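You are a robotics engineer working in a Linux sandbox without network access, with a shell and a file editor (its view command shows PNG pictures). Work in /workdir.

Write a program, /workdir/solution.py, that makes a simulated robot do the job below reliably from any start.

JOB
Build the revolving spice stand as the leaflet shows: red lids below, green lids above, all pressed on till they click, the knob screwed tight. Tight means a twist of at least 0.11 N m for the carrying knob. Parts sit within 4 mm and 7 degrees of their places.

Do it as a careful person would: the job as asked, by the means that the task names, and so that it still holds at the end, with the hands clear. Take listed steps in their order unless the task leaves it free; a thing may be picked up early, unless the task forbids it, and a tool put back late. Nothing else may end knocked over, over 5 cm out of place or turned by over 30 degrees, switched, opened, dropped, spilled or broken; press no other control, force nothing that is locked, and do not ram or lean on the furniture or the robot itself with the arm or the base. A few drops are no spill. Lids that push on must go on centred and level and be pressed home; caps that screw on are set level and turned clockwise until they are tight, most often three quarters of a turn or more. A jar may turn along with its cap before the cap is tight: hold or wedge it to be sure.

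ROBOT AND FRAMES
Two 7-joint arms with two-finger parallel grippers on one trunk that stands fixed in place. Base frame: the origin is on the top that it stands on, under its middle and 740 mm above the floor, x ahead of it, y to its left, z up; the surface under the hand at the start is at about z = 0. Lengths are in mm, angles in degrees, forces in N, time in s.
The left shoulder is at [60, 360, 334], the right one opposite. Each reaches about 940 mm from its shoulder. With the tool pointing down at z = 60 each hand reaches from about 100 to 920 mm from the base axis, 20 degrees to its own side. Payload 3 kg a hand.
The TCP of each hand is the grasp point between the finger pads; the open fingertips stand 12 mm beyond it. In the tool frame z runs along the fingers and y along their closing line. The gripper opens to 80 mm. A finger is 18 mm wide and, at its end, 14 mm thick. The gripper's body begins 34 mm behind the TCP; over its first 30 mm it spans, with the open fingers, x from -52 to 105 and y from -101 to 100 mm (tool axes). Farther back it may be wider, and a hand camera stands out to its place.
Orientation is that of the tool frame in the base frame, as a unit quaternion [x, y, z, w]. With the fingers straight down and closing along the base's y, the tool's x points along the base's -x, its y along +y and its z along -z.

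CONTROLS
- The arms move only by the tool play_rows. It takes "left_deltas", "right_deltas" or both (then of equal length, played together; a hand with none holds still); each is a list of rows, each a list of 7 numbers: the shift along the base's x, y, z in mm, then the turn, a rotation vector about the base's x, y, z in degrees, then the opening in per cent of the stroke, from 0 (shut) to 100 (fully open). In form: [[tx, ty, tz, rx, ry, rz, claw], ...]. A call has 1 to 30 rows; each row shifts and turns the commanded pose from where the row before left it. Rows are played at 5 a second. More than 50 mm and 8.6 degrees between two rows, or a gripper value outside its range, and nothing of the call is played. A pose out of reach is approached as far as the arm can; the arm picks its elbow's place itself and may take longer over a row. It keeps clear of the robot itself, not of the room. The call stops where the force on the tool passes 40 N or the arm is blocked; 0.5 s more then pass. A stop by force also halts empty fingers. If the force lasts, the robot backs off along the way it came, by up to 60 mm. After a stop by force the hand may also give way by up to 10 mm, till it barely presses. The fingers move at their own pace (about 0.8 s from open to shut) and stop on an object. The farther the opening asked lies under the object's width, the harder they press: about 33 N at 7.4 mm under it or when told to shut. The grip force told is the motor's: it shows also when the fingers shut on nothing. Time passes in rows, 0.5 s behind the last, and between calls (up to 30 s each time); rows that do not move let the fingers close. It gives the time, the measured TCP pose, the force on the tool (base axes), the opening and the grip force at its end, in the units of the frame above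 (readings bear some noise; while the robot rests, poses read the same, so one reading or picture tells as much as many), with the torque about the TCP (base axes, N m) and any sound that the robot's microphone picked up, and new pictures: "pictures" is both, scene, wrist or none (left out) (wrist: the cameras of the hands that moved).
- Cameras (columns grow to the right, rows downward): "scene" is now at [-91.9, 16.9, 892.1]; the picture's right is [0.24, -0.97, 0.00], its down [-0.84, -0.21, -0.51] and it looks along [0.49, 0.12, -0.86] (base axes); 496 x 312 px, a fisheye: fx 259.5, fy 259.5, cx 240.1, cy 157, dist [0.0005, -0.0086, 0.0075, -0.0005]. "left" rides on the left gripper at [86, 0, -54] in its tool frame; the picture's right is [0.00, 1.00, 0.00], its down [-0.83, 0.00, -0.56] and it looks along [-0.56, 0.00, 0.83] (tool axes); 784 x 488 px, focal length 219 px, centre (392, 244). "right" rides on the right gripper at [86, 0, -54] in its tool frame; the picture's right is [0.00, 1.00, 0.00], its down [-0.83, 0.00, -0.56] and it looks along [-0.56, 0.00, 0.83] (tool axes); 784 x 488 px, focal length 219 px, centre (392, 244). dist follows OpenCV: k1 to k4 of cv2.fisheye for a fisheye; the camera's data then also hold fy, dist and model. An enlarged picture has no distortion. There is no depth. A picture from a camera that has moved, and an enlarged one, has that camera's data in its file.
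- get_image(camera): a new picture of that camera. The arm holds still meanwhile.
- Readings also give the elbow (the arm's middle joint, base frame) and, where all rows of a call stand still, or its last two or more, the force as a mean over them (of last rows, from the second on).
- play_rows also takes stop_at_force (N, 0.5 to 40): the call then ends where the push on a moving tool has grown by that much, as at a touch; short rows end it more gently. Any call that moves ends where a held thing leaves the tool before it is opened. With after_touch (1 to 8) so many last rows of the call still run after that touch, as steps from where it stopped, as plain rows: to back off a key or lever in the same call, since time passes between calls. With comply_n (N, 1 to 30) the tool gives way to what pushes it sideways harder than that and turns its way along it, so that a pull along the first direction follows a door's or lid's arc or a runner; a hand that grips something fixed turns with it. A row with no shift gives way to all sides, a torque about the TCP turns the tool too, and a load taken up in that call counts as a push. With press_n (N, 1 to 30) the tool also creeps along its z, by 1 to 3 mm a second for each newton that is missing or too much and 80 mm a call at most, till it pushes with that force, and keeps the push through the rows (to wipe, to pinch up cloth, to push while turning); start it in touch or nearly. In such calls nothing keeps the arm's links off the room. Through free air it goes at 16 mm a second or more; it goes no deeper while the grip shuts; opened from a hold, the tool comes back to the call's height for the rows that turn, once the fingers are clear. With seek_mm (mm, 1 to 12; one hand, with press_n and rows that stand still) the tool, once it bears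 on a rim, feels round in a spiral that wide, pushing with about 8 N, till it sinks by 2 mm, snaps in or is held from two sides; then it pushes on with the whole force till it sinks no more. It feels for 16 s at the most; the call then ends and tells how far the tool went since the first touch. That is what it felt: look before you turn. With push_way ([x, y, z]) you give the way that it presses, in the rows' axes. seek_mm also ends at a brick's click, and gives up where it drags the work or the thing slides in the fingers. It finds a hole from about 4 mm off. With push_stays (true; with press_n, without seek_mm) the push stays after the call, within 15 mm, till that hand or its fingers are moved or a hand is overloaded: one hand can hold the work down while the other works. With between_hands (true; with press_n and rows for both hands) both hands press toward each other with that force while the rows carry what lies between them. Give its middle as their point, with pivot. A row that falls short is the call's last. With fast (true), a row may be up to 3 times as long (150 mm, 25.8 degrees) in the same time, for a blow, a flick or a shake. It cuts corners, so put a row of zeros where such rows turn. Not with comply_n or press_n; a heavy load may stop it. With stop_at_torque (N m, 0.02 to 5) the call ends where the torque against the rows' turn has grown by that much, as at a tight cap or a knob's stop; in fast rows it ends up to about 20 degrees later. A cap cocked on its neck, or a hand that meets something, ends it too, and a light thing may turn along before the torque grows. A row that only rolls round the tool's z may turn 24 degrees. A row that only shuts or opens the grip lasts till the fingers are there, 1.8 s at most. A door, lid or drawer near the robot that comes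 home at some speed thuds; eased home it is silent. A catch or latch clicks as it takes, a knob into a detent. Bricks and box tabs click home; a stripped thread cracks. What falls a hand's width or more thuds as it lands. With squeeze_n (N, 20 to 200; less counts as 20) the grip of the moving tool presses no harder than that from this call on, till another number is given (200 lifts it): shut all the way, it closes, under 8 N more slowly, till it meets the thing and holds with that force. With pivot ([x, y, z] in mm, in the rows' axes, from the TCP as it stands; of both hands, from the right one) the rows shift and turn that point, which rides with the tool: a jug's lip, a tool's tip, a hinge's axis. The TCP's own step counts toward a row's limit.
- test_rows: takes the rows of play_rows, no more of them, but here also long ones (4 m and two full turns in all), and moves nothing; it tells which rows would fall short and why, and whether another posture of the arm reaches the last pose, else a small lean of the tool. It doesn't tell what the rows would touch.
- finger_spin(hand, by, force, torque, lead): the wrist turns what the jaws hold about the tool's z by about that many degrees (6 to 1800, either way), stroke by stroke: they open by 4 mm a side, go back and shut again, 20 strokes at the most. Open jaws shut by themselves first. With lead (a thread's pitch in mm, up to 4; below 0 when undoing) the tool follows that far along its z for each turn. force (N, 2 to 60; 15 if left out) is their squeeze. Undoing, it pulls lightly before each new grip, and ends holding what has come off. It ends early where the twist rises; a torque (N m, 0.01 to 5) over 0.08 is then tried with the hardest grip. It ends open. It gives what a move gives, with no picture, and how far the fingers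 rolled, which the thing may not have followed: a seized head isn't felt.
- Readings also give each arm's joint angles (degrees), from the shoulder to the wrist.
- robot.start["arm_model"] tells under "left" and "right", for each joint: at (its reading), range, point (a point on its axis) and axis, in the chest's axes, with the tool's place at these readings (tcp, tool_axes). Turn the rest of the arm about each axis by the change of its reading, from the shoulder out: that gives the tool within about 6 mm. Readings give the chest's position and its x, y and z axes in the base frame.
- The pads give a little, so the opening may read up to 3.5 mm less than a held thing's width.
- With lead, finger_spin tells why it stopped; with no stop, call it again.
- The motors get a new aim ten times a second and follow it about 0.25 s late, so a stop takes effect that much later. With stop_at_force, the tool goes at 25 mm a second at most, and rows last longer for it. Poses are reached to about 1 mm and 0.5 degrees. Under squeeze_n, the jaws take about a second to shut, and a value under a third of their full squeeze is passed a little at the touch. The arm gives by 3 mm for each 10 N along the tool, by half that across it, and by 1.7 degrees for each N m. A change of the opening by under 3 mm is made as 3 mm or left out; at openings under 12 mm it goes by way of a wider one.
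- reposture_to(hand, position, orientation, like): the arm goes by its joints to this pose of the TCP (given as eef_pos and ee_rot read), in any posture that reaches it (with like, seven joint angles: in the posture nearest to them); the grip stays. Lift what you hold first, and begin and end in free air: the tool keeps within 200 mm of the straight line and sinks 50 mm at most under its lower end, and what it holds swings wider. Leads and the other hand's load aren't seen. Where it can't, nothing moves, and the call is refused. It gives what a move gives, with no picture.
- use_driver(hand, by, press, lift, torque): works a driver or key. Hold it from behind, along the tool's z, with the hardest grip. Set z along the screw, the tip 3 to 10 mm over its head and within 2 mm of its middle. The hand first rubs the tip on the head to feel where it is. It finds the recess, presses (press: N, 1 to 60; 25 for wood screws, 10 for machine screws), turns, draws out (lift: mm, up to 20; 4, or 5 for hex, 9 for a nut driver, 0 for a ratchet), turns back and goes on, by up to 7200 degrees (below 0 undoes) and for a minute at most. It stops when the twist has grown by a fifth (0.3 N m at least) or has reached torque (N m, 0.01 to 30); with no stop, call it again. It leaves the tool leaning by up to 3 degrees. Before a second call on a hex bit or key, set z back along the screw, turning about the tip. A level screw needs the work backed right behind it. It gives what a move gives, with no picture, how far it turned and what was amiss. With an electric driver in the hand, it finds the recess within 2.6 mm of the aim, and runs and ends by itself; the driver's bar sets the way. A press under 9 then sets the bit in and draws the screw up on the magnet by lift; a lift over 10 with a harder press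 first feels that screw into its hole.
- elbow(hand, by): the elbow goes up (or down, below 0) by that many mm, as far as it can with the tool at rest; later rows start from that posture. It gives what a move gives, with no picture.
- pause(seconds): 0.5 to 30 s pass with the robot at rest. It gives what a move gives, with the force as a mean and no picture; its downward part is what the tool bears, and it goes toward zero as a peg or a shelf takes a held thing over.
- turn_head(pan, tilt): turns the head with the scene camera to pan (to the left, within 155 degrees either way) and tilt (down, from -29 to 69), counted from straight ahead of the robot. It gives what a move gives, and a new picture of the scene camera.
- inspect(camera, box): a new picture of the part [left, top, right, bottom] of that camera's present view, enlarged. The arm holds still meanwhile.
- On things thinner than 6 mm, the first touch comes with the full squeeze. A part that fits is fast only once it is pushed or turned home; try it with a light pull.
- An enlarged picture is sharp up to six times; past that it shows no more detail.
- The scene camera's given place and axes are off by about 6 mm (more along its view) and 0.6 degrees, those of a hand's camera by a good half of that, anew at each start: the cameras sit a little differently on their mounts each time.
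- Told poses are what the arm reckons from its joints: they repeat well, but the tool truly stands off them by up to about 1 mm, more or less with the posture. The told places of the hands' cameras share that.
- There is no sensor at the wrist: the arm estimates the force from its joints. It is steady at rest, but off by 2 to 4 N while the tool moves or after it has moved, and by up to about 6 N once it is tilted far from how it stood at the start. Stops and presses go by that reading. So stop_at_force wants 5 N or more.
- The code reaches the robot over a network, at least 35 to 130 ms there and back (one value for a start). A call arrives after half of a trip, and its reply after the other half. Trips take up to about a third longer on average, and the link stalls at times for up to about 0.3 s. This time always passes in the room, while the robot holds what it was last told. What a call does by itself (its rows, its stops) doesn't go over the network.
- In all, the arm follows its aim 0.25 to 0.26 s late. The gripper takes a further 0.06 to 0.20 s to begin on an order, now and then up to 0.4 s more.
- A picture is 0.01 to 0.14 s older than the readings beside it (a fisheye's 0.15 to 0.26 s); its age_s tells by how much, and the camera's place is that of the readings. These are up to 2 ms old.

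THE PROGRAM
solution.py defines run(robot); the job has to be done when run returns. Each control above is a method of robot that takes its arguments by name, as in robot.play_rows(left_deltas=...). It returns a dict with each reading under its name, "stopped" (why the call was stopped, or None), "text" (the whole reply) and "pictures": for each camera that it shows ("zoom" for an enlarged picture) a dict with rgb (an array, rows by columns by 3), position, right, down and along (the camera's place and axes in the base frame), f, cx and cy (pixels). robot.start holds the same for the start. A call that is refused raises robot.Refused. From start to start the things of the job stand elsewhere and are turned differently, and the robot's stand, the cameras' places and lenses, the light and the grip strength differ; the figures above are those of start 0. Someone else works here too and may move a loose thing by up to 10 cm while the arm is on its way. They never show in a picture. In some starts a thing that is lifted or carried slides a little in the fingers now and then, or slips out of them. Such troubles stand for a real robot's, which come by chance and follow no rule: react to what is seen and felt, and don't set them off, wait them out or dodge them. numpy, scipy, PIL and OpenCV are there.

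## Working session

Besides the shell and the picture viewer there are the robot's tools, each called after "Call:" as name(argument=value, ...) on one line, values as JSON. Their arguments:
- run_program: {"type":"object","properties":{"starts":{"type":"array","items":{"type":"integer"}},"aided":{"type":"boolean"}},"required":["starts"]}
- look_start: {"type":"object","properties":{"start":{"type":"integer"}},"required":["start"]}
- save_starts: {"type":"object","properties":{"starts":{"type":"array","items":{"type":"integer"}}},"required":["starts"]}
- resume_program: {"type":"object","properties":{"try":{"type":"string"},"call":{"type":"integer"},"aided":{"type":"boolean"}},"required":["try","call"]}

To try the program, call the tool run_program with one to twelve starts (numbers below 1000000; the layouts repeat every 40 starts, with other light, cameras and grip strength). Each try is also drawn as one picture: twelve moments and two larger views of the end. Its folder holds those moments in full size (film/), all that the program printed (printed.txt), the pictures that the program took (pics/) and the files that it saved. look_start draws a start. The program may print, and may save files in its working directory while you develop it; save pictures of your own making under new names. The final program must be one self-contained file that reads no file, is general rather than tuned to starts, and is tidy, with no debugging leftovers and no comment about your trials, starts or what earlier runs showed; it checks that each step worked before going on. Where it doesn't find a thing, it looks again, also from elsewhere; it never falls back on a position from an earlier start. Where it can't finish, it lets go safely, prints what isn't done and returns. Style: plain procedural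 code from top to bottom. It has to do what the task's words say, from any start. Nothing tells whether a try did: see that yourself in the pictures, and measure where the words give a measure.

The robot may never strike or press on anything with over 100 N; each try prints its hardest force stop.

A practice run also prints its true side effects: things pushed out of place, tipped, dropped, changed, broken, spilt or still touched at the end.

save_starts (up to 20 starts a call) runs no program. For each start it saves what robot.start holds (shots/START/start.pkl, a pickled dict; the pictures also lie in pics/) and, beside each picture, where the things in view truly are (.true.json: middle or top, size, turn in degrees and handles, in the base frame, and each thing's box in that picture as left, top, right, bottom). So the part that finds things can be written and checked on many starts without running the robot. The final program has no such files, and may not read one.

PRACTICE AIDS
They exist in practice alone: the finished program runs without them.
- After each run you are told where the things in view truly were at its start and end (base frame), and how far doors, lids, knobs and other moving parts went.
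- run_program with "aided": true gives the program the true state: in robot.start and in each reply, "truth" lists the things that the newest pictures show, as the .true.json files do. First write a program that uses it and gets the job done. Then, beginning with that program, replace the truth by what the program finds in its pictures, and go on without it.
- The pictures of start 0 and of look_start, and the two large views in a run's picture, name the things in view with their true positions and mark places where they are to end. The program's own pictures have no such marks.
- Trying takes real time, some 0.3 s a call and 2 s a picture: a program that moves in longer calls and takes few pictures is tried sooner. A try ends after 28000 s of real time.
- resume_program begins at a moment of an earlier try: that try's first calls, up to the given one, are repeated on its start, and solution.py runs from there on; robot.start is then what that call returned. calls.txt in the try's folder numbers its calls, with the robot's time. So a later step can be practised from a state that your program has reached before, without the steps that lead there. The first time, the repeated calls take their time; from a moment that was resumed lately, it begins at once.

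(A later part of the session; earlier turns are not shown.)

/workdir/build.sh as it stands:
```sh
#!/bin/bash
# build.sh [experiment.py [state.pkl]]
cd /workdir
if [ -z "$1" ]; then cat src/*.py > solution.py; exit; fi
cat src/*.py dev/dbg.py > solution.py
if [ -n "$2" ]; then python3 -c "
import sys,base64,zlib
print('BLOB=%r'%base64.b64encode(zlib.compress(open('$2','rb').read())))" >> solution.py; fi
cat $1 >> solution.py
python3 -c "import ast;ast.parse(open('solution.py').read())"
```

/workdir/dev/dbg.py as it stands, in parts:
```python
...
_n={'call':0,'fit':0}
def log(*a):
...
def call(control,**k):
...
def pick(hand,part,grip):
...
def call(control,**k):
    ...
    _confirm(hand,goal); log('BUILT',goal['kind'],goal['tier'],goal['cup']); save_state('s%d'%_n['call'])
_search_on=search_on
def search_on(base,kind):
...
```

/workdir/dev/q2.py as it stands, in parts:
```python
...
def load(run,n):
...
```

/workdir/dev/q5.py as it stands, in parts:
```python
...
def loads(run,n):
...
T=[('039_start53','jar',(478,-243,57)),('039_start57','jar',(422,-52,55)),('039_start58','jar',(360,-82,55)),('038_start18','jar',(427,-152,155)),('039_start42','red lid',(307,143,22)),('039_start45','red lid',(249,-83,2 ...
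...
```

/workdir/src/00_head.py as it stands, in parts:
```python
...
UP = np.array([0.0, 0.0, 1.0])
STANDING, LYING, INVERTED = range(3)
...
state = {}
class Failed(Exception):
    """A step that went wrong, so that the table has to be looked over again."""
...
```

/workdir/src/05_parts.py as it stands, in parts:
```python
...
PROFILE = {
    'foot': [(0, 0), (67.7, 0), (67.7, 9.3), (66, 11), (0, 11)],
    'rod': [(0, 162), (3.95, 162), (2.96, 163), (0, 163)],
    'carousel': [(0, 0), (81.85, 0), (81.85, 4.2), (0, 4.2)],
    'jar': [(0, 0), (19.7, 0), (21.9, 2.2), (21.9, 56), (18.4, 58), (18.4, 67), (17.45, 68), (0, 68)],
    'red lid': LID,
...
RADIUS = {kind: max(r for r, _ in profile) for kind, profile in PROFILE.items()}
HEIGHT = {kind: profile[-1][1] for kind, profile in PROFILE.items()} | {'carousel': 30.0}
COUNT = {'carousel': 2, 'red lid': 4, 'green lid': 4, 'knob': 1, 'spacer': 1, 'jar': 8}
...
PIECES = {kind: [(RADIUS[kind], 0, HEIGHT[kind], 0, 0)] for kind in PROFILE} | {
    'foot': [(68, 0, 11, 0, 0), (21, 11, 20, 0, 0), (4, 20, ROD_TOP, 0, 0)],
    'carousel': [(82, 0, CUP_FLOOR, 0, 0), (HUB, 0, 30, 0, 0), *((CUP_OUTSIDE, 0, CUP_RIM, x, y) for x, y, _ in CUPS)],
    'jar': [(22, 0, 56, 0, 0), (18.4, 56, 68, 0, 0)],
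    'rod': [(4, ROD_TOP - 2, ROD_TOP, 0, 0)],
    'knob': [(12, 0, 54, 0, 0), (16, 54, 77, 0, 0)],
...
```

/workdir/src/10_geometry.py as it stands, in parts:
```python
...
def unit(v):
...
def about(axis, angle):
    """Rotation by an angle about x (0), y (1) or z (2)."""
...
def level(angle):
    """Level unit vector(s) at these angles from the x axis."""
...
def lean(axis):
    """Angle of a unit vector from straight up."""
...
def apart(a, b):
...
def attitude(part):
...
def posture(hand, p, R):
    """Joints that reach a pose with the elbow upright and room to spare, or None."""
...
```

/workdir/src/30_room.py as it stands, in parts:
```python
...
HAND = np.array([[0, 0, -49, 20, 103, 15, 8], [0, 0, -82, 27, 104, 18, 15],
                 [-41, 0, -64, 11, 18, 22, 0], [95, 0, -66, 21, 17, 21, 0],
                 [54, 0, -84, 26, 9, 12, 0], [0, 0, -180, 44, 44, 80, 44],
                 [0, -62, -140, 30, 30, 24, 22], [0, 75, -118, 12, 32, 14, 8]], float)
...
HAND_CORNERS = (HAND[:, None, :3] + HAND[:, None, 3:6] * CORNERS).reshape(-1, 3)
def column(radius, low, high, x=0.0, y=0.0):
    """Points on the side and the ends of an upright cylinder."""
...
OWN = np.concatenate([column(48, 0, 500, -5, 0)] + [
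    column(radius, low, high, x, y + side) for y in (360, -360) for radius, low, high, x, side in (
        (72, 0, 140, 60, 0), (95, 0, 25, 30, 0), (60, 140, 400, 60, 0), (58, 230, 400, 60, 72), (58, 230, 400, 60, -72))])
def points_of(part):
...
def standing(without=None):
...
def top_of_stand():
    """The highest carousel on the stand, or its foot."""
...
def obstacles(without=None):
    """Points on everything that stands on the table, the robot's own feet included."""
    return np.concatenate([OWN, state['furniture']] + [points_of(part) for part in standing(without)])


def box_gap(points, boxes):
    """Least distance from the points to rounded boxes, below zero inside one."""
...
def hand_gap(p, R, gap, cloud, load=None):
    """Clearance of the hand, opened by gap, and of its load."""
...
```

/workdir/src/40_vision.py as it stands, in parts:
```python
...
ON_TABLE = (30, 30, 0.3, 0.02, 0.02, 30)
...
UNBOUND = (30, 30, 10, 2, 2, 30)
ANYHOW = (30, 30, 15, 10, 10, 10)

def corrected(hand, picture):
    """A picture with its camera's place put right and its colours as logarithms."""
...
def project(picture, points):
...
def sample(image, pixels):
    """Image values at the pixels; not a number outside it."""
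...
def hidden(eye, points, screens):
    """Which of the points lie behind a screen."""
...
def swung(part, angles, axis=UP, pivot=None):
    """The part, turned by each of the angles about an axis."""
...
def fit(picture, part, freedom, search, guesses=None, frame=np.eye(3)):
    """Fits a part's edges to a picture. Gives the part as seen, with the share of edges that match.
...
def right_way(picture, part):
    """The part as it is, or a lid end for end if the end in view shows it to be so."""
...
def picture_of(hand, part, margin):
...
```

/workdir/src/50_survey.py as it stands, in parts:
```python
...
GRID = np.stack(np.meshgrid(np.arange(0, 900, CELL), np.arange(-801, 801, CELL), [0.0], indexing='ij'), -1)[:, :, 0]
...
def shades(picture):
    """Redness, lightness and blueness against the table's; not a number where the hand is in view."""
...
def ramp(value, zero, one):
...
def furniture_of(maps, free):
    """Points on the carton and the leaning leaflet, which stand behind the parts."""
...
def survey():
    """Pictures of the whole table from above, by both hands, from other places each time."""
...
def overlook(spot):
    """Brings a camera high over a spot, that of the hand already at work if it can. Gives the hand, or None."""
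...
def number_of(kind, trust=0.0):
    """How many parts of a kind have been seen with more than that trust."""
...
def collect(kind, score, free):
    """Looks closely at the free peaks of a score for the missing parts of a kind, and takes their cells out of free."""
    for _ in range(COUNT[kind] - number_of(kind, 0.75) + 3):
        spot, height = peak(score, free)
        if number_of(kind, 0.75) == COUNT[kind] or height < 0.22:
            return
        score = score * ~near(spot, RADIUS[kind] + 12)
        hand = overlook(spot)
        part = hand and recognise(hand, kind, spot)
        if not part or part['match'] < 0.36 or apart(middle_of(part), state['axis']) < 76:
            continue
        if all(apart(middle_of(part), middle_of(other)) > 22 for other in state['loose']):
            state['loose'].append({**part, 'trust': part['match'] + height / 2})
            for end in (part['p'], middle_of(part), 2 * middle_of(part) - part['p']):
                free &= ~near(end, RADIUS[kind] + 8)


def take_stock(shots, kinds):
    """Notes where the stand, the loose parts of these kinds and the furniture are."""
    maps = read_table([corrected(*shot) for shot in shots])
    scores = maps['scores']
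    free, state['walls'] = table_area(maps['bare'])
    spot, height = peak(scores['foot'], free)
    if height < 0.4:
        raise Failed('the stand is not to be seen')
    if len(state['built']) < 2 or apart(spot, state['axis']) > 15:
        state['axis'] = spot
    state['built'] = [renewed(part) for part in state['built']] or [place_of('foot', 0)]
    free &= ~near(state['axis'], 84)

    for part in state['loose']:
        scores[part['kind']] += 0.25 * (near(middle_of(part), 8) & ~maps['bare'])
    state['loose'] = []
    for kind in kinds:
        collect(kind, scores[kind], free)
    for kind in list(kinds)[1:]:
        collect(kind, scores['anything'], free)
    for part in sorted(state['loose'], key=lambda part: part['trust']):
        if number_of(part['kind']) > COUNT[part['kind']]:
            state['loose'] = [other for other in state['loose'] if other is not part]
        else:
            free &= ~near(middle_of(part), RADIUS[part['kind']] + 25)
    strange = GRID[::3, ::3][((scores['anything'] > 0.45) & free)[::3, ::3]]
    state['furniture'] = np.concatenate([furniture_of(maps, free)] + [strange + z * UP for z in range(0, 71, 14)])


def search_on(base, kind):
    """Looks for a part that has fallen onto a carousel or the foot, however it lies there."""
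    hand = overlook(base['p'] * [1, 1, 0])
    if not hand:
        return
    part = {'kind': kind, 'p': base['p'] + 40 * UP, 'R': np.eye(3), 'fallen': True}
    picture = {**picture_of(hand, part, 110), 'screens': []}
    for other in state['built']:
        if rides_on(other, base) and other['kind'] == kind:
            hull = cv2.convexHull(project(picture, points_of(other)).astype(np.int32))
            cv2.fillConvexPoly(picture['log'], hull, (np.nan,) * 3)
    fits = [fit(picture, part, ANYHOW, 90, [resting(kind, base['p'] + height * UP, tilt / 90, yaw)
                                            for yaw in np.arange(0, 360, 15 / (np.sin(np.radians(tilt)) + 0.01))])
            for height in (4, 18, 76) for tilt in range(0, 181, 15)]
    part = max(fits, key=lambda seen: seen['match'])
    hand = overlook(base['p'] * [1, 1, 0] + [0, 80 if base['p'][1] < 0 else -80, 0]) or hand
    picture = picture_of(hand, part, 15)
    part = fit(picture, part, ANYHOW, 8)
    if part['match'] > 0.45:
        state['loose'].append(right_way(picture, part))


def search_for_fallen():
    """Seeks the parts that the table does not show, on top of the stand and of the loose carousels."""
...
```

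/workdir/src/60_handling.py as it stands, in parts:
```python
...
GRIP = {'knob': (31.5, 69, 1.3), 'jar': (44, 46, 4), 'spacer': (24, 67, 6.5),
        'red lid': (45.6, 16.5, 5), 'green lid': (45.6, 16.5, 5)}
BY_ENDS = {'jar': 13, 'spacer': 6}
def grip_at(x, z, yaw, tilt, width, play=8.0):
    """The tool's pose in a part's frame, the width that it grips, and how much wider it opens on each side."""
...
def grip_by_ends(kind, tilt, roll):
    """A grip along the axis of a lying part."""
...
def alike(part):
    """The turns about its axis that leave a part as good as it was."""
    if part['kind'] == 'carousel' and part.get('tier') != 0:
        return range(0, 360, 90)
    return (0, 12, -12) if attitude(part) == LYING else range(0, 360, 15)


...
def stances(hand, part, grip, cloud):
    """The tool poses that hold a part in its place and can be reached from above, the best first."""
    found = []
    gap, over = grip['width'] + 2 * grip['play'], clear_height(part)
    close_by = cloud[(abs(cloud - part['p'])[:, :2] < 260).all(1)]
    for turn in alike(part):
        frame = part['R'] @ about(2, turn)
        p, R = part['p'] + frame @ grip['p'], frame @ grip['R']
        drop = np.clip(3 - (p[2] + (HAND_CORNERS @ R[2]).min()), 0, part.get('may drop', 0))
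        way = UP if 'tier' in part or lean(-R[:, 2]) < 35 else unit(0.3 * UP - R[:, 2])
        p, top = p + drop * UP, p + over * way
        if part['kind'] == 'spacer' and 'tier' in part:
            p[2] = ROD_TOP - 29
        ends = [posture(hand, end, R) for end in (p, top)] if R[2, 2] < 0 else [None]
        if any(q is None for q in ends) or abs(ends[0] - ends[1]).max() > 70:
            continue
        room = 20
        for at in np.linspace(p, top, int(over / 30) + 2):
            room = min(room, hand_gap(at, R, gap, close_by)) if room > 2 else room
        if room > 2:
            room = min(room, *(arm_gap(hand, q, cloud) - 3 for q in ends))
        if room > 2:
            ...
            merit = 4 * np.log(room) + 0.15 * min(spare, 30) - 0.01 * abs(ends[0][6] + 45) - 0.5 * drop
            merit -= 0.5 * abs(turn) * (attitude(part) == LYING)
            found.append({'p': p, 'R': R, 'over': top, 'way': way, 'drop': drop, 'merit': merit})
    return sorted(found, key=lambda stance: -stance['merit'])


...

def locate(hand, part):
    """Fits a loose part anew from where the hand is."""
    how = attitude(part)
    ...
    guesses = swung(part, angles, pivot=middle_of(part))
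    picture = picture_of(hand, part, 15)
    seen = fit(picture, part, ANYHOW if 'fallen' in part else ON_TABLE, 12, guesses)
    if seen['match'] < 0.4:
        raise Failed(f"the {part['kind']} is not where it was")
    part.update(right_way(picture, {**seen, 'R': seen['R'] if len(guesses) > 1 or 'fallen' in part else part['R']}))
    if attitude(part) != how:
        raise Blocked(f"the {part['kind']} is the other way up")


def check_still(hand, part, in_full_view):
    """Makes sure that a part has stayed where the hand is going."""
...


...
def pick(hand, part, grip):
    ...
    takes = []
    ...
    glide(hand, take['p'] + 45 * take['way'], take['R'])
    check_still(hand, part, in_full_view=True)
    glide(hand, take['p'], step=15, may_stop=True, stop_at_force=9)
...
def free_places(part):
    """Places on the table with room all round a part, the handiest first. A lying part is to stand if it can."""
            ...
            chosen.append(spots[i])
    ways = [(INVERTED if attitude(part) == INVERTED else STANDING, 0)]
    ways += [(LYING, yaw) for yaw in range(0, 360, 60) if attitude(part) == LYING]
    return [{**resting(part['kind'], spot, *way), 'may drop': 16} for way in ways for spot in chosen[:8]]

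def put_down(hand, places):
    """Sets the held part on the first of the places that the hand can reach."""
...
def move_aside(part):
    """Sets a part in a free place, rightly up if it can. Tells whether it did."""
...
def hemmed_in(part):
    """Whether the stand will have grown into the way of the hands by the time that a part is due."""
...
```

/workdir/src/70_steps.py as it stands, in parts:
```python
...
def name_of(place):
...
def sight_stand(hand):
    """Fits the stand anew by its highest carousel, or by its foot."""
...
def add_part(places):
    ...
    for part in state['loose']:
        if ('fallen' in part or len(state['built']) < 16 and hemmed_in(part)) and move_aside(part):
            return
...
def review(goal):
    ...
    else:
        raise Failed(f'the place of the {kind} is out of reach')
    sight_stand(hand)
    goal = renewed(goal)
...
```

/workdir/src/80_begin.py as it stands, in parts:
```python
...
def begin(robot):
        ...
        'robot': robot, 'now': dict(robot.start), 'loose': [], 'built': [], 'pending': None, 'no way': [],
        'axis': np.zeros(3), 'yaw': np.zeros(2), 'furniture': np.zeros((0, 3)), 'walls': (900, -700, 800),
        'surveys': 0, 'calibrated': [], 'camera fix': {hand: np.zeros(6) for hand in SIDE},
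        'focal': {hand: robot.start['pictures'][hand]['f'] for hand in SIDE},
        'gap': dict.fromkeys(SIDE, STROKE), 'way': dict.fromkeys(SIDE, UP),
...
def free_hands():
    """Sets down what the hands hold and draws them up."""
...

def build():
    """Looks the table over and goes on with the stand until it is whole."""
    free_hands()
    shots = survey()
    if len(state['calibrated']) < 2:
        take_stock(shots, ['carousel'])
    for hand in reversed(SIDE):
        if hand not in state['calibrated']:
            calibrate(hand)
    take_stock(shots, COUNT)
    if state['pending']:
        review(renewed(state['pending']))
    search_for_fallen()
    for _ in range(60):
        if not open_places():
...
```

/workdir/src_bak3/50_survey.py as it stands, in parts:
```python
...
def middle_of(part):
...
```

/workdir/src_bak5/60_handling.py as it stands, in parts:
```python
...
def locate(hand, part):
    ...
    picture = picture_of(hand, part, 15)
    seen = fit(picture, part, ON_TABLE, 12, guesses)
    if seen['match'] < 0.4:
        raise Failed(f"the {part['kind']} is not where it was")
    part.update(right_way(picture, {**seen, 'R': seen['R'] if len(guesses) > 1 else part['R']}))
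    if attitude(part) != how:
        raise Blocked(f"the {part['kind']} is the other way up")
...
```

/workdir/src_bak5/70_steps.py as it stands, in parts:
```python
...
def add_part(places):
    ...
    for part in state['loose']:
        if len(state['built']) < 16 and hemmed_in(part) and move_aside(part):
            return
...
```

```bash
cd /workdir && rm -rf src_bak6 && cp -r src src_bak6 && python3 - <<'E'
from pathlib import Path
def sub(f,a,b):
    p=Path('src/'+f); s=p.read_text(); assert s.count(a)==1,(f,a,s.count(a)); p.write_text(s.replace(a,b))
p=Path('src/50_survey.py'); s=p.read_text(); p.write_text(s[:s.index("\n\ndef search_on(base, kind):")])
sub('50_survey.py',"""        if not part or part['match'] < 0.36 or apart(middle_of(part), state['axis']) < 76:
            continue
""","""        off = apart(middle_of(part), state['axis']) if part else 0
        if off < 76 or part['match'] < (0.6 if off < 115 and len(state['built']) > 1 else 0.36):
            continue
""")
sub('60_handling.py',"""    return (0, 12, -12) if attitude(part) == LYING else range(0, 360, 15)
""","""    return (0, 12, -12) if attitude(part) == LYING and 'fallen' not in part else range(0, 360, 15)
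""")
sub('60_handling.py',"""        drop = np.clip(3 - (p[2] + (HAND_CORNERS @ R[2]).min()), 0, part.get('may drop', 0))
        way = UP if 'tier' in part or lean(-R[:, 2]) < 35 else unit(0.3 * UP - R[:, 2])
        p, top = p + drop * UP, p + over * way
""","""        tips = p[2] + 12 * R[2, 2] - 9 * abs(R[2, 0]) - (gap / 2 + 14) * abs(R[2, 1])
        drop = np.clip(max(3 - p[2] - (HAND_CORNERS @ R[2]).min(), -tips), 0, part.get('may drop', 0))
        upward = 'tier' in part or lean(-R[:, 2]) < 35
        way = -R[:, 2] if 'fallen' in part else UP if upward else unit(0.3 * UP - R[:, 2])
        p, top = p + drop * UP, p + over * way
""")
sub('60_handling.py',"""if R[2, 2] < 0 else [None]""","""if R[2, 2] < 0 and tips + drop > -4 else [None]""")
sub('60_handling.py',"""            merit -= 0.5 * abs(turn) * (attitude(part) == LYING)
""","""            merit += min(tips + drop, 0) - 10 * abs(R[2, 1])
""")
sub('60_handling.py',"""    seen = fit(picture, part, ANYHOW if 'fallen' in part else ON_TABLE, 12, guesses)
    if seen['match'] < 0.4:
        raise Failed(f"the {part['kind']} is not where it was")
    part.update(right_way(picture, {**seen, 'R': seen['R'] if len(guesses) > 1 or 'fallen' in part else part['R']}))
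""","""    seen = fit(picture, part, ON_TABLE, 12, guesses)
    if seen['match'] < 0.4:
        raise Failed(f"the {part['kind']} is not where it was")
    part.update(right_way(picture, {**seen, 'R': seen['R'] if len(guesses) > 1 else part['R']}))
""")
sub('60_handling.py',"""            locate(hand, part)
""","""            (refine if 'fallen' in part else locate)(hand, part)
""")
sub('60_handling.py',"""def check_still(hand, part, in_full_view):""",'''def refine(hand, part):
    """Sharpens the pose of a fallen part, if its edges show well enough."""
    picture = picture_of(hand, part, 15)
    guesses = [guess for one in swung(part, (0, -6, 6), part['R'][:, 0], middle_of(part))
               for guess in swung(one, (0, -6, 6), part['R'][:, 1], middle_of(part))]
    seen = fit(picture, part, ANYHOW, 5, guesses)
    if seen['match'] > 0.65:
        part.update(right_way(picture, seen))


def check_still(hand, part, in_full_view):''')
sub('60_handling.py',"check_still(hand, part, in_full_view=True)","check_still(hand, part, in_full_view='fallen' not in part)")
sub('60_handling.py',"""    ways = [(INVERTED if attitude(part) == INVERTED else STANDING, 0)]
    ways += [(LYING, yaw) for yaw in range(0, 360, 60) if attitude(part) == LYING]
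""","""    ways = [(STANDING, 0), (INVERTED, 0)] + [(LYING, yaw) for yaw in range(0, 360, 60)]
    ways = [way for way in ways if 'fallen' in part or way[0] in (attitude(part), attitude(part) // 2 * 2)]
""")
sub('40_vision.py',"ANYHOW = (30, 30, 15, 10, 10, 10)","ANYHOW = (3, 3, 2, 5, 5, 5)")
sub('70_steps.py',"""        if ('fallen' in part or len(state['built']) < 16 and hemmed_in(part)) and move_aside(part):""",
"""        if len(state['built']) < 16 and hemmed_in(part) and move_aside(part):""")
sub('70_steps.py',"""        raise Failed(f'the place of the {kind} is out of reach')
""","""        return
""")
sub('80_begin.py','''def build():
    """Looks the table over and goes on with the stand until it is whole."""
    free_hands()
    shots = survey()
''','''def look_over():
    """Finds out where everything is and how far the stand is built."""
    shots = survey()
''')
sub('80_begin.py','''    search_for_fallen()
    for _ in range(60):''','''

def build():
    """Looks the table over and goes on with the stand until it is whole."""
    free_hands()
    for _ in range(6):
        look_over()
        fallen = find_fallen()
        if not fallen or not (rescue(fallen) or take_jar_off(fallen)):
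            break
    for _ in range(60):''')
Path('src/65_fallen.py').write_text('''

# ------------------------------------------------------------ fallen parts

ANY_HEIGHT = {'jar': (14, 30, 46), 'spacer': (8, 35, 62), 'knob': (66,), 'red lid': (9,), 'green lid': (9,)}


def covered(picture, part):
    """The pixels that a part takes up."""
    mask = np.zeros(picture['log'].shape[:2], np.uint8)
    for piece in PIECES[part['kind']]:
        pixels = project(picture, part['p'] + column(*piece) @ part['R'].T)
        cv2.fillConvexPoly(mask, cv2.convexHull(np.rint(np.clip(pixels, -3000, 3000)).astype(np.int32)), 1)
    return mask > 0


def unexplained(picture, kind, base):
    """An image that is 1 where a kind's colour shows for no known reason, -1 where it does not, 0 where that is hidden."""
    image, taken = picture['shades'].copy(), False
    for other in sorted(standing(), key=lambda other: other['p'][2]):
        mask = covered(picture, other) & ~np.isnan(image[..., 0])
        if other['kind'] in ('foot', 'carousel') and other['p'][2] <= base['p'][2] + 1 and mask.any():
            image[mask] = picture['shades'][mask] - np.percentile(picture['shades'][mask], 40, 0)
            taken = taken & ~mask
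        else:
            taken = taken | mask
    red, light, blue = np.moveaxis(image, -1, 0)
    sign = {'red lid': ramp(red, 0.25, 0.5), 'green lid': ramp(-red, 0.15, 0.35), 'jar': ramp(blue, 0.02, 0.09),
            'knob': ramp(blue, 0.1, 0.22) * ramp(-light, 0.05, 0.3), 'spacer': ramp(light, 0.2, 0.7)}[kind]
    return cv2.GaussianBlur(np.nan_to_num(np.where(taken, 0, 2 * sign - 1)).astype(np.float32), (0, 0), 0.6)


def skin(kind):
    """Points spread over a part's surface, about its middle, with normals as long as their share of it."""
    found, ring = [], level(np.arange(0, 360, 20.0))
    for (r0, z0), (r1, z1) in zip(PROFILE[kind], PROFILE[kind][1:]):
        n = int(np.hypot(r1 - r0, z1 - z0) / 6) + 1
        for r, z in np.linspace((r0, z0), (r1, z1), 2 * n + 1)[1::2]:
            found.append([r * ring + (z - HEIGHT[kind] / 2) * UP, ((z1 - z0) * ring - (r1 - r0) * UP) * r / n])
    points, normals = np.concatenate(found, 1)
    return points, normals / np.linalg.norm(normals, axis=1).sum()


def likeliest(pictures, kind, base):
    """The pose on or beside a base in which a part best fills the unexplained patches of its colour."""
    images = [unexplained(picture, kind, base) for picture in pictures]
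    points, normals = skin(kind)
    chance = np.random.default_rng(state['surveys'])
    middles = base['p'] + chance.uniform([-120, -120, -5], [120, 120, 105], (6000, 3))
    axes = unit(chance.normal(size=(6000, 3)))
    for step in (12, 9, 7, 5, 4, 3, 2, 1.5, 1, 0.7, 0):
        lowest = RADIUS[kind] * np.hypot(*axes.T[:2]) + HEIGHT[kind] / 2 * abs(axes[:, 2])
        middles[:, 2] = np.maximum(middles[:, 2], lowest - 1)
        across = unit(np.cross(UP, axes))
        frames = np.stack([np.cross(across, axes), across, axes], 1)
        score = 0
        for picture, image in zip(pictures, images):
            shown = abs((frames @ unit(picture['eye'] - middles)[..., None])[..., 0] @ normals.T)
            filled = np.nan_to_num(sample(image, project(picture, middles[:, None] + points @ frames)))
            score += 2 * (shown * filled).sum(1) / len(pictures)
        best = np.argsort(-score)[:80].repeat(20)
        middles = middles[best] + step * chance.normal(size=(len(best), 3))
        axes = unit(axes[best] + step / 30 * chance.normal(size=(len(best), 3)))
    p = middles[0] - axes[0] * HEIGHT[kind] / 2
    return {'kind': kind, 'p': p, 'R': frames[best[0]].T, 'match': score.max(), 'fallen': True}


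def views_round(base):
    """Pictures of the foot or a carousel from four sides."""
    pictures = []
    for x, y in ((-40, 0), (60, 130), (170, 0), (60, -130)):
        hand = overlook(base['p'] + [x, y, -70])
        if hand:
            if base.get('tier') is not None and not pictures:
                sight_stand(hand)
            picture = corrected(hand, call('get_image', camera=hand)['pictures'][hand])
            pictures.append({**picture, 'shades': shades(picture)})
    return pictures


def find_fallen():
    """A part that the table does not show, since it lies on or against the stand or a loose carousel, or None."""
    missing = [kind for kind in ANY_HEIGHT if number_of(kind) < COUNT[kind]]
    bases = [part for part in standing()[::-1] if part['kind'] == 'carousel' or part is top_of_stand()]
    for base in bases if missing else ():
        pictures = views_round(base)
        finds = [likeliest(pictures, kind, base) for kind in missing if len(pictures) > 1]
        part = max(finds, key=lambda part: part['match'], default=None)
        if part and part['match'] > 0.08:
            state['loose'].append(part)
            hand = overlook(middle_of(part) - 70 * UP)
            if hand:
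                refine(hand, part)
            return part
    return None


def any_grips(kind):
    """All ways to hold a part, however it lies, that leave it clear of the palm."""
    body = points_of({'kind': kind, 'p': np.zeros(3), 'R': np.eye(3)})
    found = [grip_at(0, z, 0, tilt, GRIP[kind][0], 6) for z in ANY_HEIGHT[kind] for tilt in range(-180, 180, 15)]
    found = [{**grip, 'p': grip['p'] - RADIUS[kind] / 4 * grip['R'][:, 2]} for grip in found]
    found += [grip_by_ends(kind, 0, roll) for roll in (90, -90) if kind in BY_ENDS]
    return [grip for grip in found if box_gap((body - grip['p']) @ grip['R'], HAND) > 3]


def rescue(part):
    """Takes a fallen part by any grip and sets it in a free place. Tells whether it did."""
    cloud = obstacles(part)
    takes = [(stance['merit'] - 0.05 * lean(-stance['R'][:, 2]), hand, grip) for grip in any_grips(part['kind'])
             for hand in SIDE for stance in stances(hand, part, grip, cloud)[:1]]
    for _, hand, grip in sorted(takes, key=lambda take: -take[0])[:8]:
        places = [place for place in free_places(part) if stances(hand, place, grip, cloud)]
        try:
            if places:
                pick(hand, part, grip)
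                put_down(hand, places)
                return True
        except Blocked as trouble:
            print(f'Planning anew: {trouble}.')
    return False


def take_jar_off(fallen):
    """Makes room round a fallen part by taking the nearest open jar off the stand. Tells whether it did."""
    tier = top_of_stand()['tier']
    lidded = [part['cup'] for part in state['built'] if part['kind'].endswith('lid') and part['tier'] == tier]
    jars = [part for part in state['built'] if name_of(part)[:2] == ('jar', tier) and part['cup'] not in lidded]
    for jar in sorted(jars, key=lambda jar: apart(jar['p'], middle_of(fallen))):
        built, part = state['built'], {'kind': 'jar', 'p': jar['p'], 'R': jar['R'], 'fallen': True}
        state['built'] = [other for other in built if other is not jar]
        if apart(jar['p'], middle_of(fallen)) < 130 and rescue(part):
            return True
        state['built'] = built
    return False
''')
# debug hooks
p=Path('dev/dbg.py'); s=p.read_text(); s=s[:s.index('_search_on=search_on')]+'''_likeliest=likeliest
def likeliest(pictures,kind,base):
    f=_likeliest(pictures,kind,base)
    _pk.dump(([{**p,'log':None,'shades':None,'rgb':cv2.imencode('.png',np.rint(np.exp(p['log'])-8).astype(np.uint8))[1]} for p in pictures],base,kind,state['built'],state['loose'],_n.get('truth'),f),open('stray_%04d.pkl'%_n['call'],'wb'))
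    log('SEARCH',kind,'on',base['kind'],base['p'].round(),len(pictures),'->',vs_truth(f)); return f
def vs_truth(f):
    m=middle_of(f); ts=[t for t in _n.get('truth') or [] if f['kind'].split()[-1] in t['name'] and not(f['kind']=='jar' and 'lid' in t['name'])]
    t=min(ts,key=lambda t:np.linalg.norm(m-t['centre']),default=None)
    return 'match %.2f at %s tilt %d'%(f['match'],m.round(),lean(f['R'][:,2]))+(' err %s true tilt %s'%((m-t['centre']).round(),t.get('tilt')) if t else '')
_refine=refine
def refine(hand,part):
    _refine(hand,part); log('REFINED',vs_truth(part))
_rescue=rescue
def rescue(part):
    t=_tm.process_time(); r=_rescue(part); log('RESCUE',part['kind'],r,'cpu %.0f'%(_tm.process_time()-t)); return r
'''
p.write_text(s)
E
./build.sh dev/drop2.py; cat dev/sum.py; cat dev/t.sh; cat dev/q2.py | head -30
```

```text
#!/usr/bin/env python3
"""sum.py 'run glob': troubles in short"""
import sys,glob,re
for d in sorted(sum([glob.glob('/workdir/runs/'+a) for a in sys.argv[1:]],[])):
    L=[re.sub(r' +',' ',l.strip()).replace('[ ','[').replace(' ]',']') for l in open(d+'/trace.txt')]
    print('==',d.split('/')[-1],'built',sum('BUILT' in l for l in L)); last=None; out=[]; truth=None; after=False
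    for l in L:
        n=re.match(r'\[(\d+)',l); n=n[1] if n else '?'
        if 'PICK' in l: last=l.split('PICK ')[1].split(' cpu')[0]
        if 'TRUTH' in l: truth=l.split('unmatched ')[1].split(' d ')[0]
        if 'FAILED' in l:
            m=l.split('FAILED ')[1].replace('the ','').replace(' hand lost its load',' LOST')
            out.append('%s %s%s'%(n,m,' <'+last+'>' if 'purpose' not in m and last else '')); after=True; last=None
        if ' survey ' in l and after:
            out[-1]+=' | truth %s | n %s'%(truth,l.split(' n ')[1]); after=False; truth=None
    prev=None
    for o in out:
        key=re.sub(r'[-\d.]+','',o.split('|')[0])
        if key!=prev or 'LOST' in o: print('  ',o[:230])
        prev=key
#!/bin/bash
# t.sh run pattern
d=/workdir/runs/$1
grep -E "${2:-.}" $d/trace.txt | sed -E 's/ +/ /g; s/\[ /[/g; s/ \]/]/g; s/ moved/ mv/; s/the force on the tool changed.*got/TOUCH/; s/play_rows //; s/ match//' | cut -c1-${W:-150}
import pickle,numpy as np,cv2,glob,sys,time
exec(''.join(open(f).read() for f in sorted(glob.glob('/workdir/src/*.py'))))
np.set_printoptions(precision=2,suppress=True)
def load(run,n):
    pic,part,freedom,search,turns,frame=pickle.load(open('/workdir/runs/%s/fit_%03d.pkl'%(run,n),'rb'))
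    pic['log']=np.log(cv2.imdecode(pic['rgb'],1).astype(np.float32)+8); return pic,part,freedom,search,turns,frame
def draw(pic,s,text=''):
    im=np.nan_to_num(np.clip((np.exp(pic['log'])-8),0,255)); im=np.clip(im*(130/im.mean()),0,255).astype(np.uint8)[...,::-1].copy()
    for u,v in outline(pic,s['kind'],s['p'],s['R'])[1][::2]:
        if abs(u)<3000 and abs(v)<3000: cv2.circle(im,(int(u*16),int(v*16)),16,(255,0,255),-1,cv2.LINE_AA,4)
    im=im[::-1,::-1].copy(); cv2.putText(im,'%s %.2f'%(text,s.get('match',0)),(5,25),0,.8,(0,255,255),2); return im
if __name__=='__main__':
    pic,part,freedom,search,turns,R=load('038_start4',43)
    p=pic['screens'][0][0]
    res=[]
    for a in range(-6,7,3):
      for c in range(-9,10,3):
        g=[(p+T@(pp-p),T@RR) for pp,RR in swung(part,range(-20,21,2),R[:,1],p) for T in [turned(a*R[:,0]+c*R[:,2])]]
        s=fit(pic,part,IN_HAND,5,g,R); res.append((s['match'],a,c,s))
    for m,a,c,s in sorted(res,key=lambda r:-r[0])[:5]: print(round(m,2),a,c,(s['p']-part['p'])@R,turn_of(s['R']@part['R'].T)@R)
    cv2.imwrite('/workdir/tmp/a.png',draw(pic,max(res,key=lambda r:r[0])[3]))
```

```bash
cd /workdir && cat dev/sub.py && cd dev && python3 - <<'E'
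from sub import sub
import os; os.chdir('/workdir')
from pathlib import Path
def sub(f,a,b):
    p=Path('src/'+f); s=p.read_text(); assert s.count(a)==1,(f,a,s.count(a)); p.write_text(s.replace(a,b))
sub('50_survey.py',"""    strange = GRID[::3, ::3][((scores['anything'] > 0.45) & free)[::3, ::3]]
    state['furniture'] = np.concatenate([furniture_of(maps, free)] + [strange + z * UP for z in range(0, 71, 14)])
""","""    unknown = GRID[::3, ::3][((scores['anything'] > 0.45) & free)[::3, ::3]]
    state['unknown'] = np.concatenate([unknown + z * UP for z in range(0, 71, 14)])
    state['furniture'] = furniture_of(maps, free)
""")
sub('30_room.py',"""    return np.concatenate([OWN, state['furniture']] + [points_of(part) for part in standing(without)])""",
"""    parts = [points_of(part) for part in standing(without)]
    return np.concatenate([OWN, state['furniture'], state['unknown'], *parts])""")
sub('80_begin.py',"""'furniture': np.zeros((0, 3)), 'walls': (900, -700, 800),
""","""'walls': (900, -700, 800),
        'furniture': np.zeros((0, 3)), 'unknown': np.zeros((0, 3)),
""")
sub('65_fallen.py',"""        finds = [likeliest(pictures, kind, base) for kind in missing if len(pictures) > 1]
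        part = max(finds, key=lambda part: part['match'], default=None)
        if part and part['match'] > 0.08:
            state['loose'].append(part)
""","""        for kind in missing if len(pictures) > 1 else ():
            part = likeliest(pictures, kind, base)
            if part['match'] < 0.08 or cdist([middle_of(part)], state['furniture']).min(initial=99) < 20:
                continue
            state['loose'].append(part)
            state['unknown'] = state['unknown'][cdist(state['unknown'][:, :2], [middle_of(part)[:2]])[:, 0] > 50]
""")
E
cd /workdir; ./build.sh dev/drop2.py; sed -n '/^def find_fallen/,/^def any_grips/p' src/65_fallen.py
```

```text
def sub(f,a,b):
    s=open('/workdir/src/'+f).read(); assert s.count(a)==1,(f,a,s.count(a)); open('/workdir/src/'+f,'w').write(s.replace(a,b))
def find_fallen():
    """A part that the table does not show, since it lies on or against the stand or a loose carousel, or None."""
    missing = [kind for kind in ANY_HEIGHT if number_of(kind) < COUNT[kind]]
    bases = [part for part in standing()[::-1] if part['kind'] == 'carousel' or part is top_of_stand()]
    for base in bases if missing else ():
        pictures = views_round(base)
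        for kind in missing if len(pictures) > 1 else ():
            part = likeliest(pictures, kind, base)
            if part['match'] < 0.08 or cdist([middle_of(part)], state['furniture']).min(initial=99) < 20:
                continue
            state['loose'].append(part)
            state['unknown'] = state['unknown'][cdist(state['unknown'][:, :2], [middle_of(part)[:2]])[:, 0] > 50]
            hand = overlook(middle_of(part) - 70 * UP)
            if hand:
                refine(hand, part)
            return part
    return None


def any_grips(kind):
```

```bash
cd /workdir/dev && cat > q6.py <<'E'
from q2 import *
import q5
for run,kind,true in q5.T[:6]:
    ns=sorted(int(f.split('_')[-1][:-4]) for f in glob.glob('/workdir/runs/%s/survey_*.pkl'%run))
    k=pickle.load(open(max(glob.glob('/workdir/runs/%s/failed_*.pkl'%run),key=lambda f:int(f.split('_')[-1][:-4])),'rb'))[0]
    state.clear(); state.update(k,unknown=np.zeros((0,3)))
    state['built']=[b for b in k['built'] if not(b['kind']==kind and np.linalg.norm(middle_of(b)-true)<25)]
    state['loose']=[l for l in k['loose'] if apart(middle_of(l),np.array(true))>30 and 'fallen' not in l]
    pics=q5.loads(run,ns[-1]); base=top_of_stand()
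    pics=sorted(pics,key=lambda p:np.isnan(sample(p['shades'],project(p,base['p'][None,None]))[0,0,0])*1e3+apart(p['eye'],base['p']))[:4]
    part=likeliest(pics,kind,base); state['loose'].append(part); t=time.time()
    cloud=obstacles(part)
    takes = [(stance['merit'] - 0.05 * lean(-stance['R'][:, 2]), hand, grip,stance) for grip in any_grips(part['kind']) for hand in SIDE for stance in stances(hand, part, grip, cloud)[:1]]
    print(run,kind,'%.2f'%part['match'],(middle_of(part)-true).round(),'tilt %d'%lean(part['R'][:,2]),'built',len(state['built']),'grips',len(any_grips(kind)),'takes',len(takes),'%.1fs'%(time.time()-t))
    for m,hand,grip,st in sorted(takes,key=lambda t:-t[0])[:2]:
        t=time.time(); places=[place for place in free_places(part) if stances(hand, place, grip, cloud)]
        print('   %.1f'%m,hand,grip['p'],grip['tilt'],'lean %d'%lean(-st['R'][:,2]),'places',len(places),[attitude(p) for p in places[:1]],'%.1fs'%(time.time()-t))
E
python3 q6.py
```

```text
039_start53 jar 0.43 [-0. -4. -6.] tilt 64 built 2 grips 47 takes 0 0.9s
039_start57 jar 0.25 [ 0.  0. -7.] tilt 74 built 5 grips 47 takes 17 1.0s
   6.3 left [ 5.29  0.   44.58] 105 lean 33 places 0 [] 0.2s
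   6.1 left [ 5.47  0.   46.  ] 90 lean 21 places 3 [0] 0.3s
039_start58 jar 0.14 [-8. -1. 23.] tilt 149 built 4 grips 47 takes 42 1.7s
   15.0 left [1.42 0.   8.71] 165 lean 15 places 7 [2] 0.5s
   14.9 left [ 1.42  0.   24.71] 165 lean 15 places 7 [2] 0.5s
038_start18 jar 0.38 [ 3. -2. -1.] tilt 64 built 18 grips 47 takes 30 1.1s
   7.7 left [ 5.29  0.   31.42] 75 lean 17 places 8 [0] 0.5s
   7.5 left [ 5.29  0.   47.42] 75 lean 29 places 8 [0] 0.5s
039_start42 red lid 0.28 [  2.   2. -14.] tilt 1 built 9 grips 24 takes 0 0.6s
039_start45 red lid 0.71 [-1. -1.  0.] tilt 39 built 9 grips 24 takes 4 0.4s
   6.5 left [ 2.83  0.   13.91] 30 lean 12 places 7 [0] 0.5s
   5.4 left [-1.47  0.   14.47] -15 lean 25 places 7 [0] 0.5s
```

```bash
cd /workdir/dev && cat > q7.py <<'E'
from q2 import *
import q5
run,kind,true=q5.T[0]
ns=sorted(int(f.split('_')[-1][:-4]) for f in glob.glob('/workdir/runs/%s/survey_*.pkl'%run))
k=pickle.load(open(max(glob.glob('/workdir/runs/%s/failed_*.pkl'%run),key=lambda f:int(f.split('_')[-1][:-4])),'rb'))[0]
state.clear(); state.update(k,unknown=np.zeros((0,3)))
state['built']=[b for b in k['built'] if not(b['kind']==kind and np.linalg.norm(middle_of(b)-true)<25)]
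state['loose']=[l for l in k['loose'] if apart(middle_of(l),np.array(true))>30 and 'fallen' not in l]
pics=q5.loads(run,ns[-1]); base=top_of_stand()
pics=sorted(pics,key=lambda p:np.isnan(sample(p['shades'],project(p,base['p'][None,None]))[0,0,0])*1e3+apart(p['eye'],base['p']))[:4]
part=likeliest(pics,kind,base); state['loose'].append(part)
print(middle_of(part)-state['axis'],part['R'][:,2],state['yaw'])
cloud=obstacles(part); res=[]
for grip in any_grips(kind):
  for turn in alike(part):
    frame = part['R'] @ about(2, turn); p, R = part['p'] + frame @ grip['p'], frame @ grip['R']
    if R[2,2]<0:
        gap=grip['width']+2*grip['play']
        res.append((min(hand_gap(p-d*R[:,2],R,gap,cloud) for d in (0,25,50,75)),grip['tilt'],grip['p'][2],lean(-R[:,2]),[posture(h,p,R) is not None for h in SIDE]))
for r in sorted(res,key=lambda r:-r[0])[:8]: print(np.round(r[:4],1),r[4])
E
python3 q7.py
```

```text
[35.5  -8.06 51.5 ] [0.36 0.83 0.43] [-56. -56.]
[  1.5 -30.   50.7  34.6] [True, True]
[ 1.5 30.  50.7 34.6] [True, False]
[  1.3 -45.   49.9  19.6] [True, True]
[ 1.3 45.  49.9 19.6] [True, False]
[  1.3 -15.   51.3  49.6] [True, True]
[ 1.  15.  51.3 49.6] [True, False]
[  1.  -30.   50.7  36.1] [True, True]
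[ 1.  30.  50.7 36.1] [True, False]
```

```bash
cd /workdir/dev && python3 - <<'E'
from sub import sub
sub('65_fallen.py',"""    found = [grip_at(0, z, 0, tilt, GRIP[kind][0], 6) for z in ANY_HEIGHT[kind] for tilt in range(-180, 180, 15)]
""","""    found = [grip_at(0, z, 0, tilt, GRIP[kind][0], play)
             for z, tilt, play in product(ANY_HEIGHT[kind], range(-180, 180, 15), (7, 3))]
""")
sub('65_fallen.py',"""    takes = [(stance['merit'] - 0.05 * lean(-stance['R'][:, 2]), hand, grip) for grip in any_grips(part['kind'])
             for hand in SIDE for stance in stances(hand, part, grip, cloud)[:1]]
""","""    takes = [(stance['merit'] + 1.5 * grip['play'] - 0.05 * lean(-stance['R'][:, 2]), hand, grip)
             for grip in any_grips(part['kind']) for hand in SIDE for stance in stances(hand, part, grip, cloud)[:1]]
""")
E
python3 q6.py | grep -v '^   '; cd ..; ./build.sh dev/drop2.py
```

```text
039_start53 jar 0.43 [-0. -4. -6.] tilt 64 built 2 grips 92 takes 0 1.6s
039_start57 jar 0.25 [ 0.  0. -7.] tilt 74 built 5 grips 92 takes 23 1.7s
039_start58 jar 0.14 [-8. -1. 23.] tilt 149 built 4 grips 92 takes 85 2.9s
038_start18 jar 0.38 [ 3. -2. -1.] tilt 64 built 18 grips 92 takes 60 1.9s
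039_start42 red lid 0.28 [  2.   2. -14.] tilt 1 built 9 grips 48 takes 0 1.0s
039_start45 red lid 0.71 [-1. -1.  0.] tilt 39 built 9 grips 48 takes 10 0.6s
```

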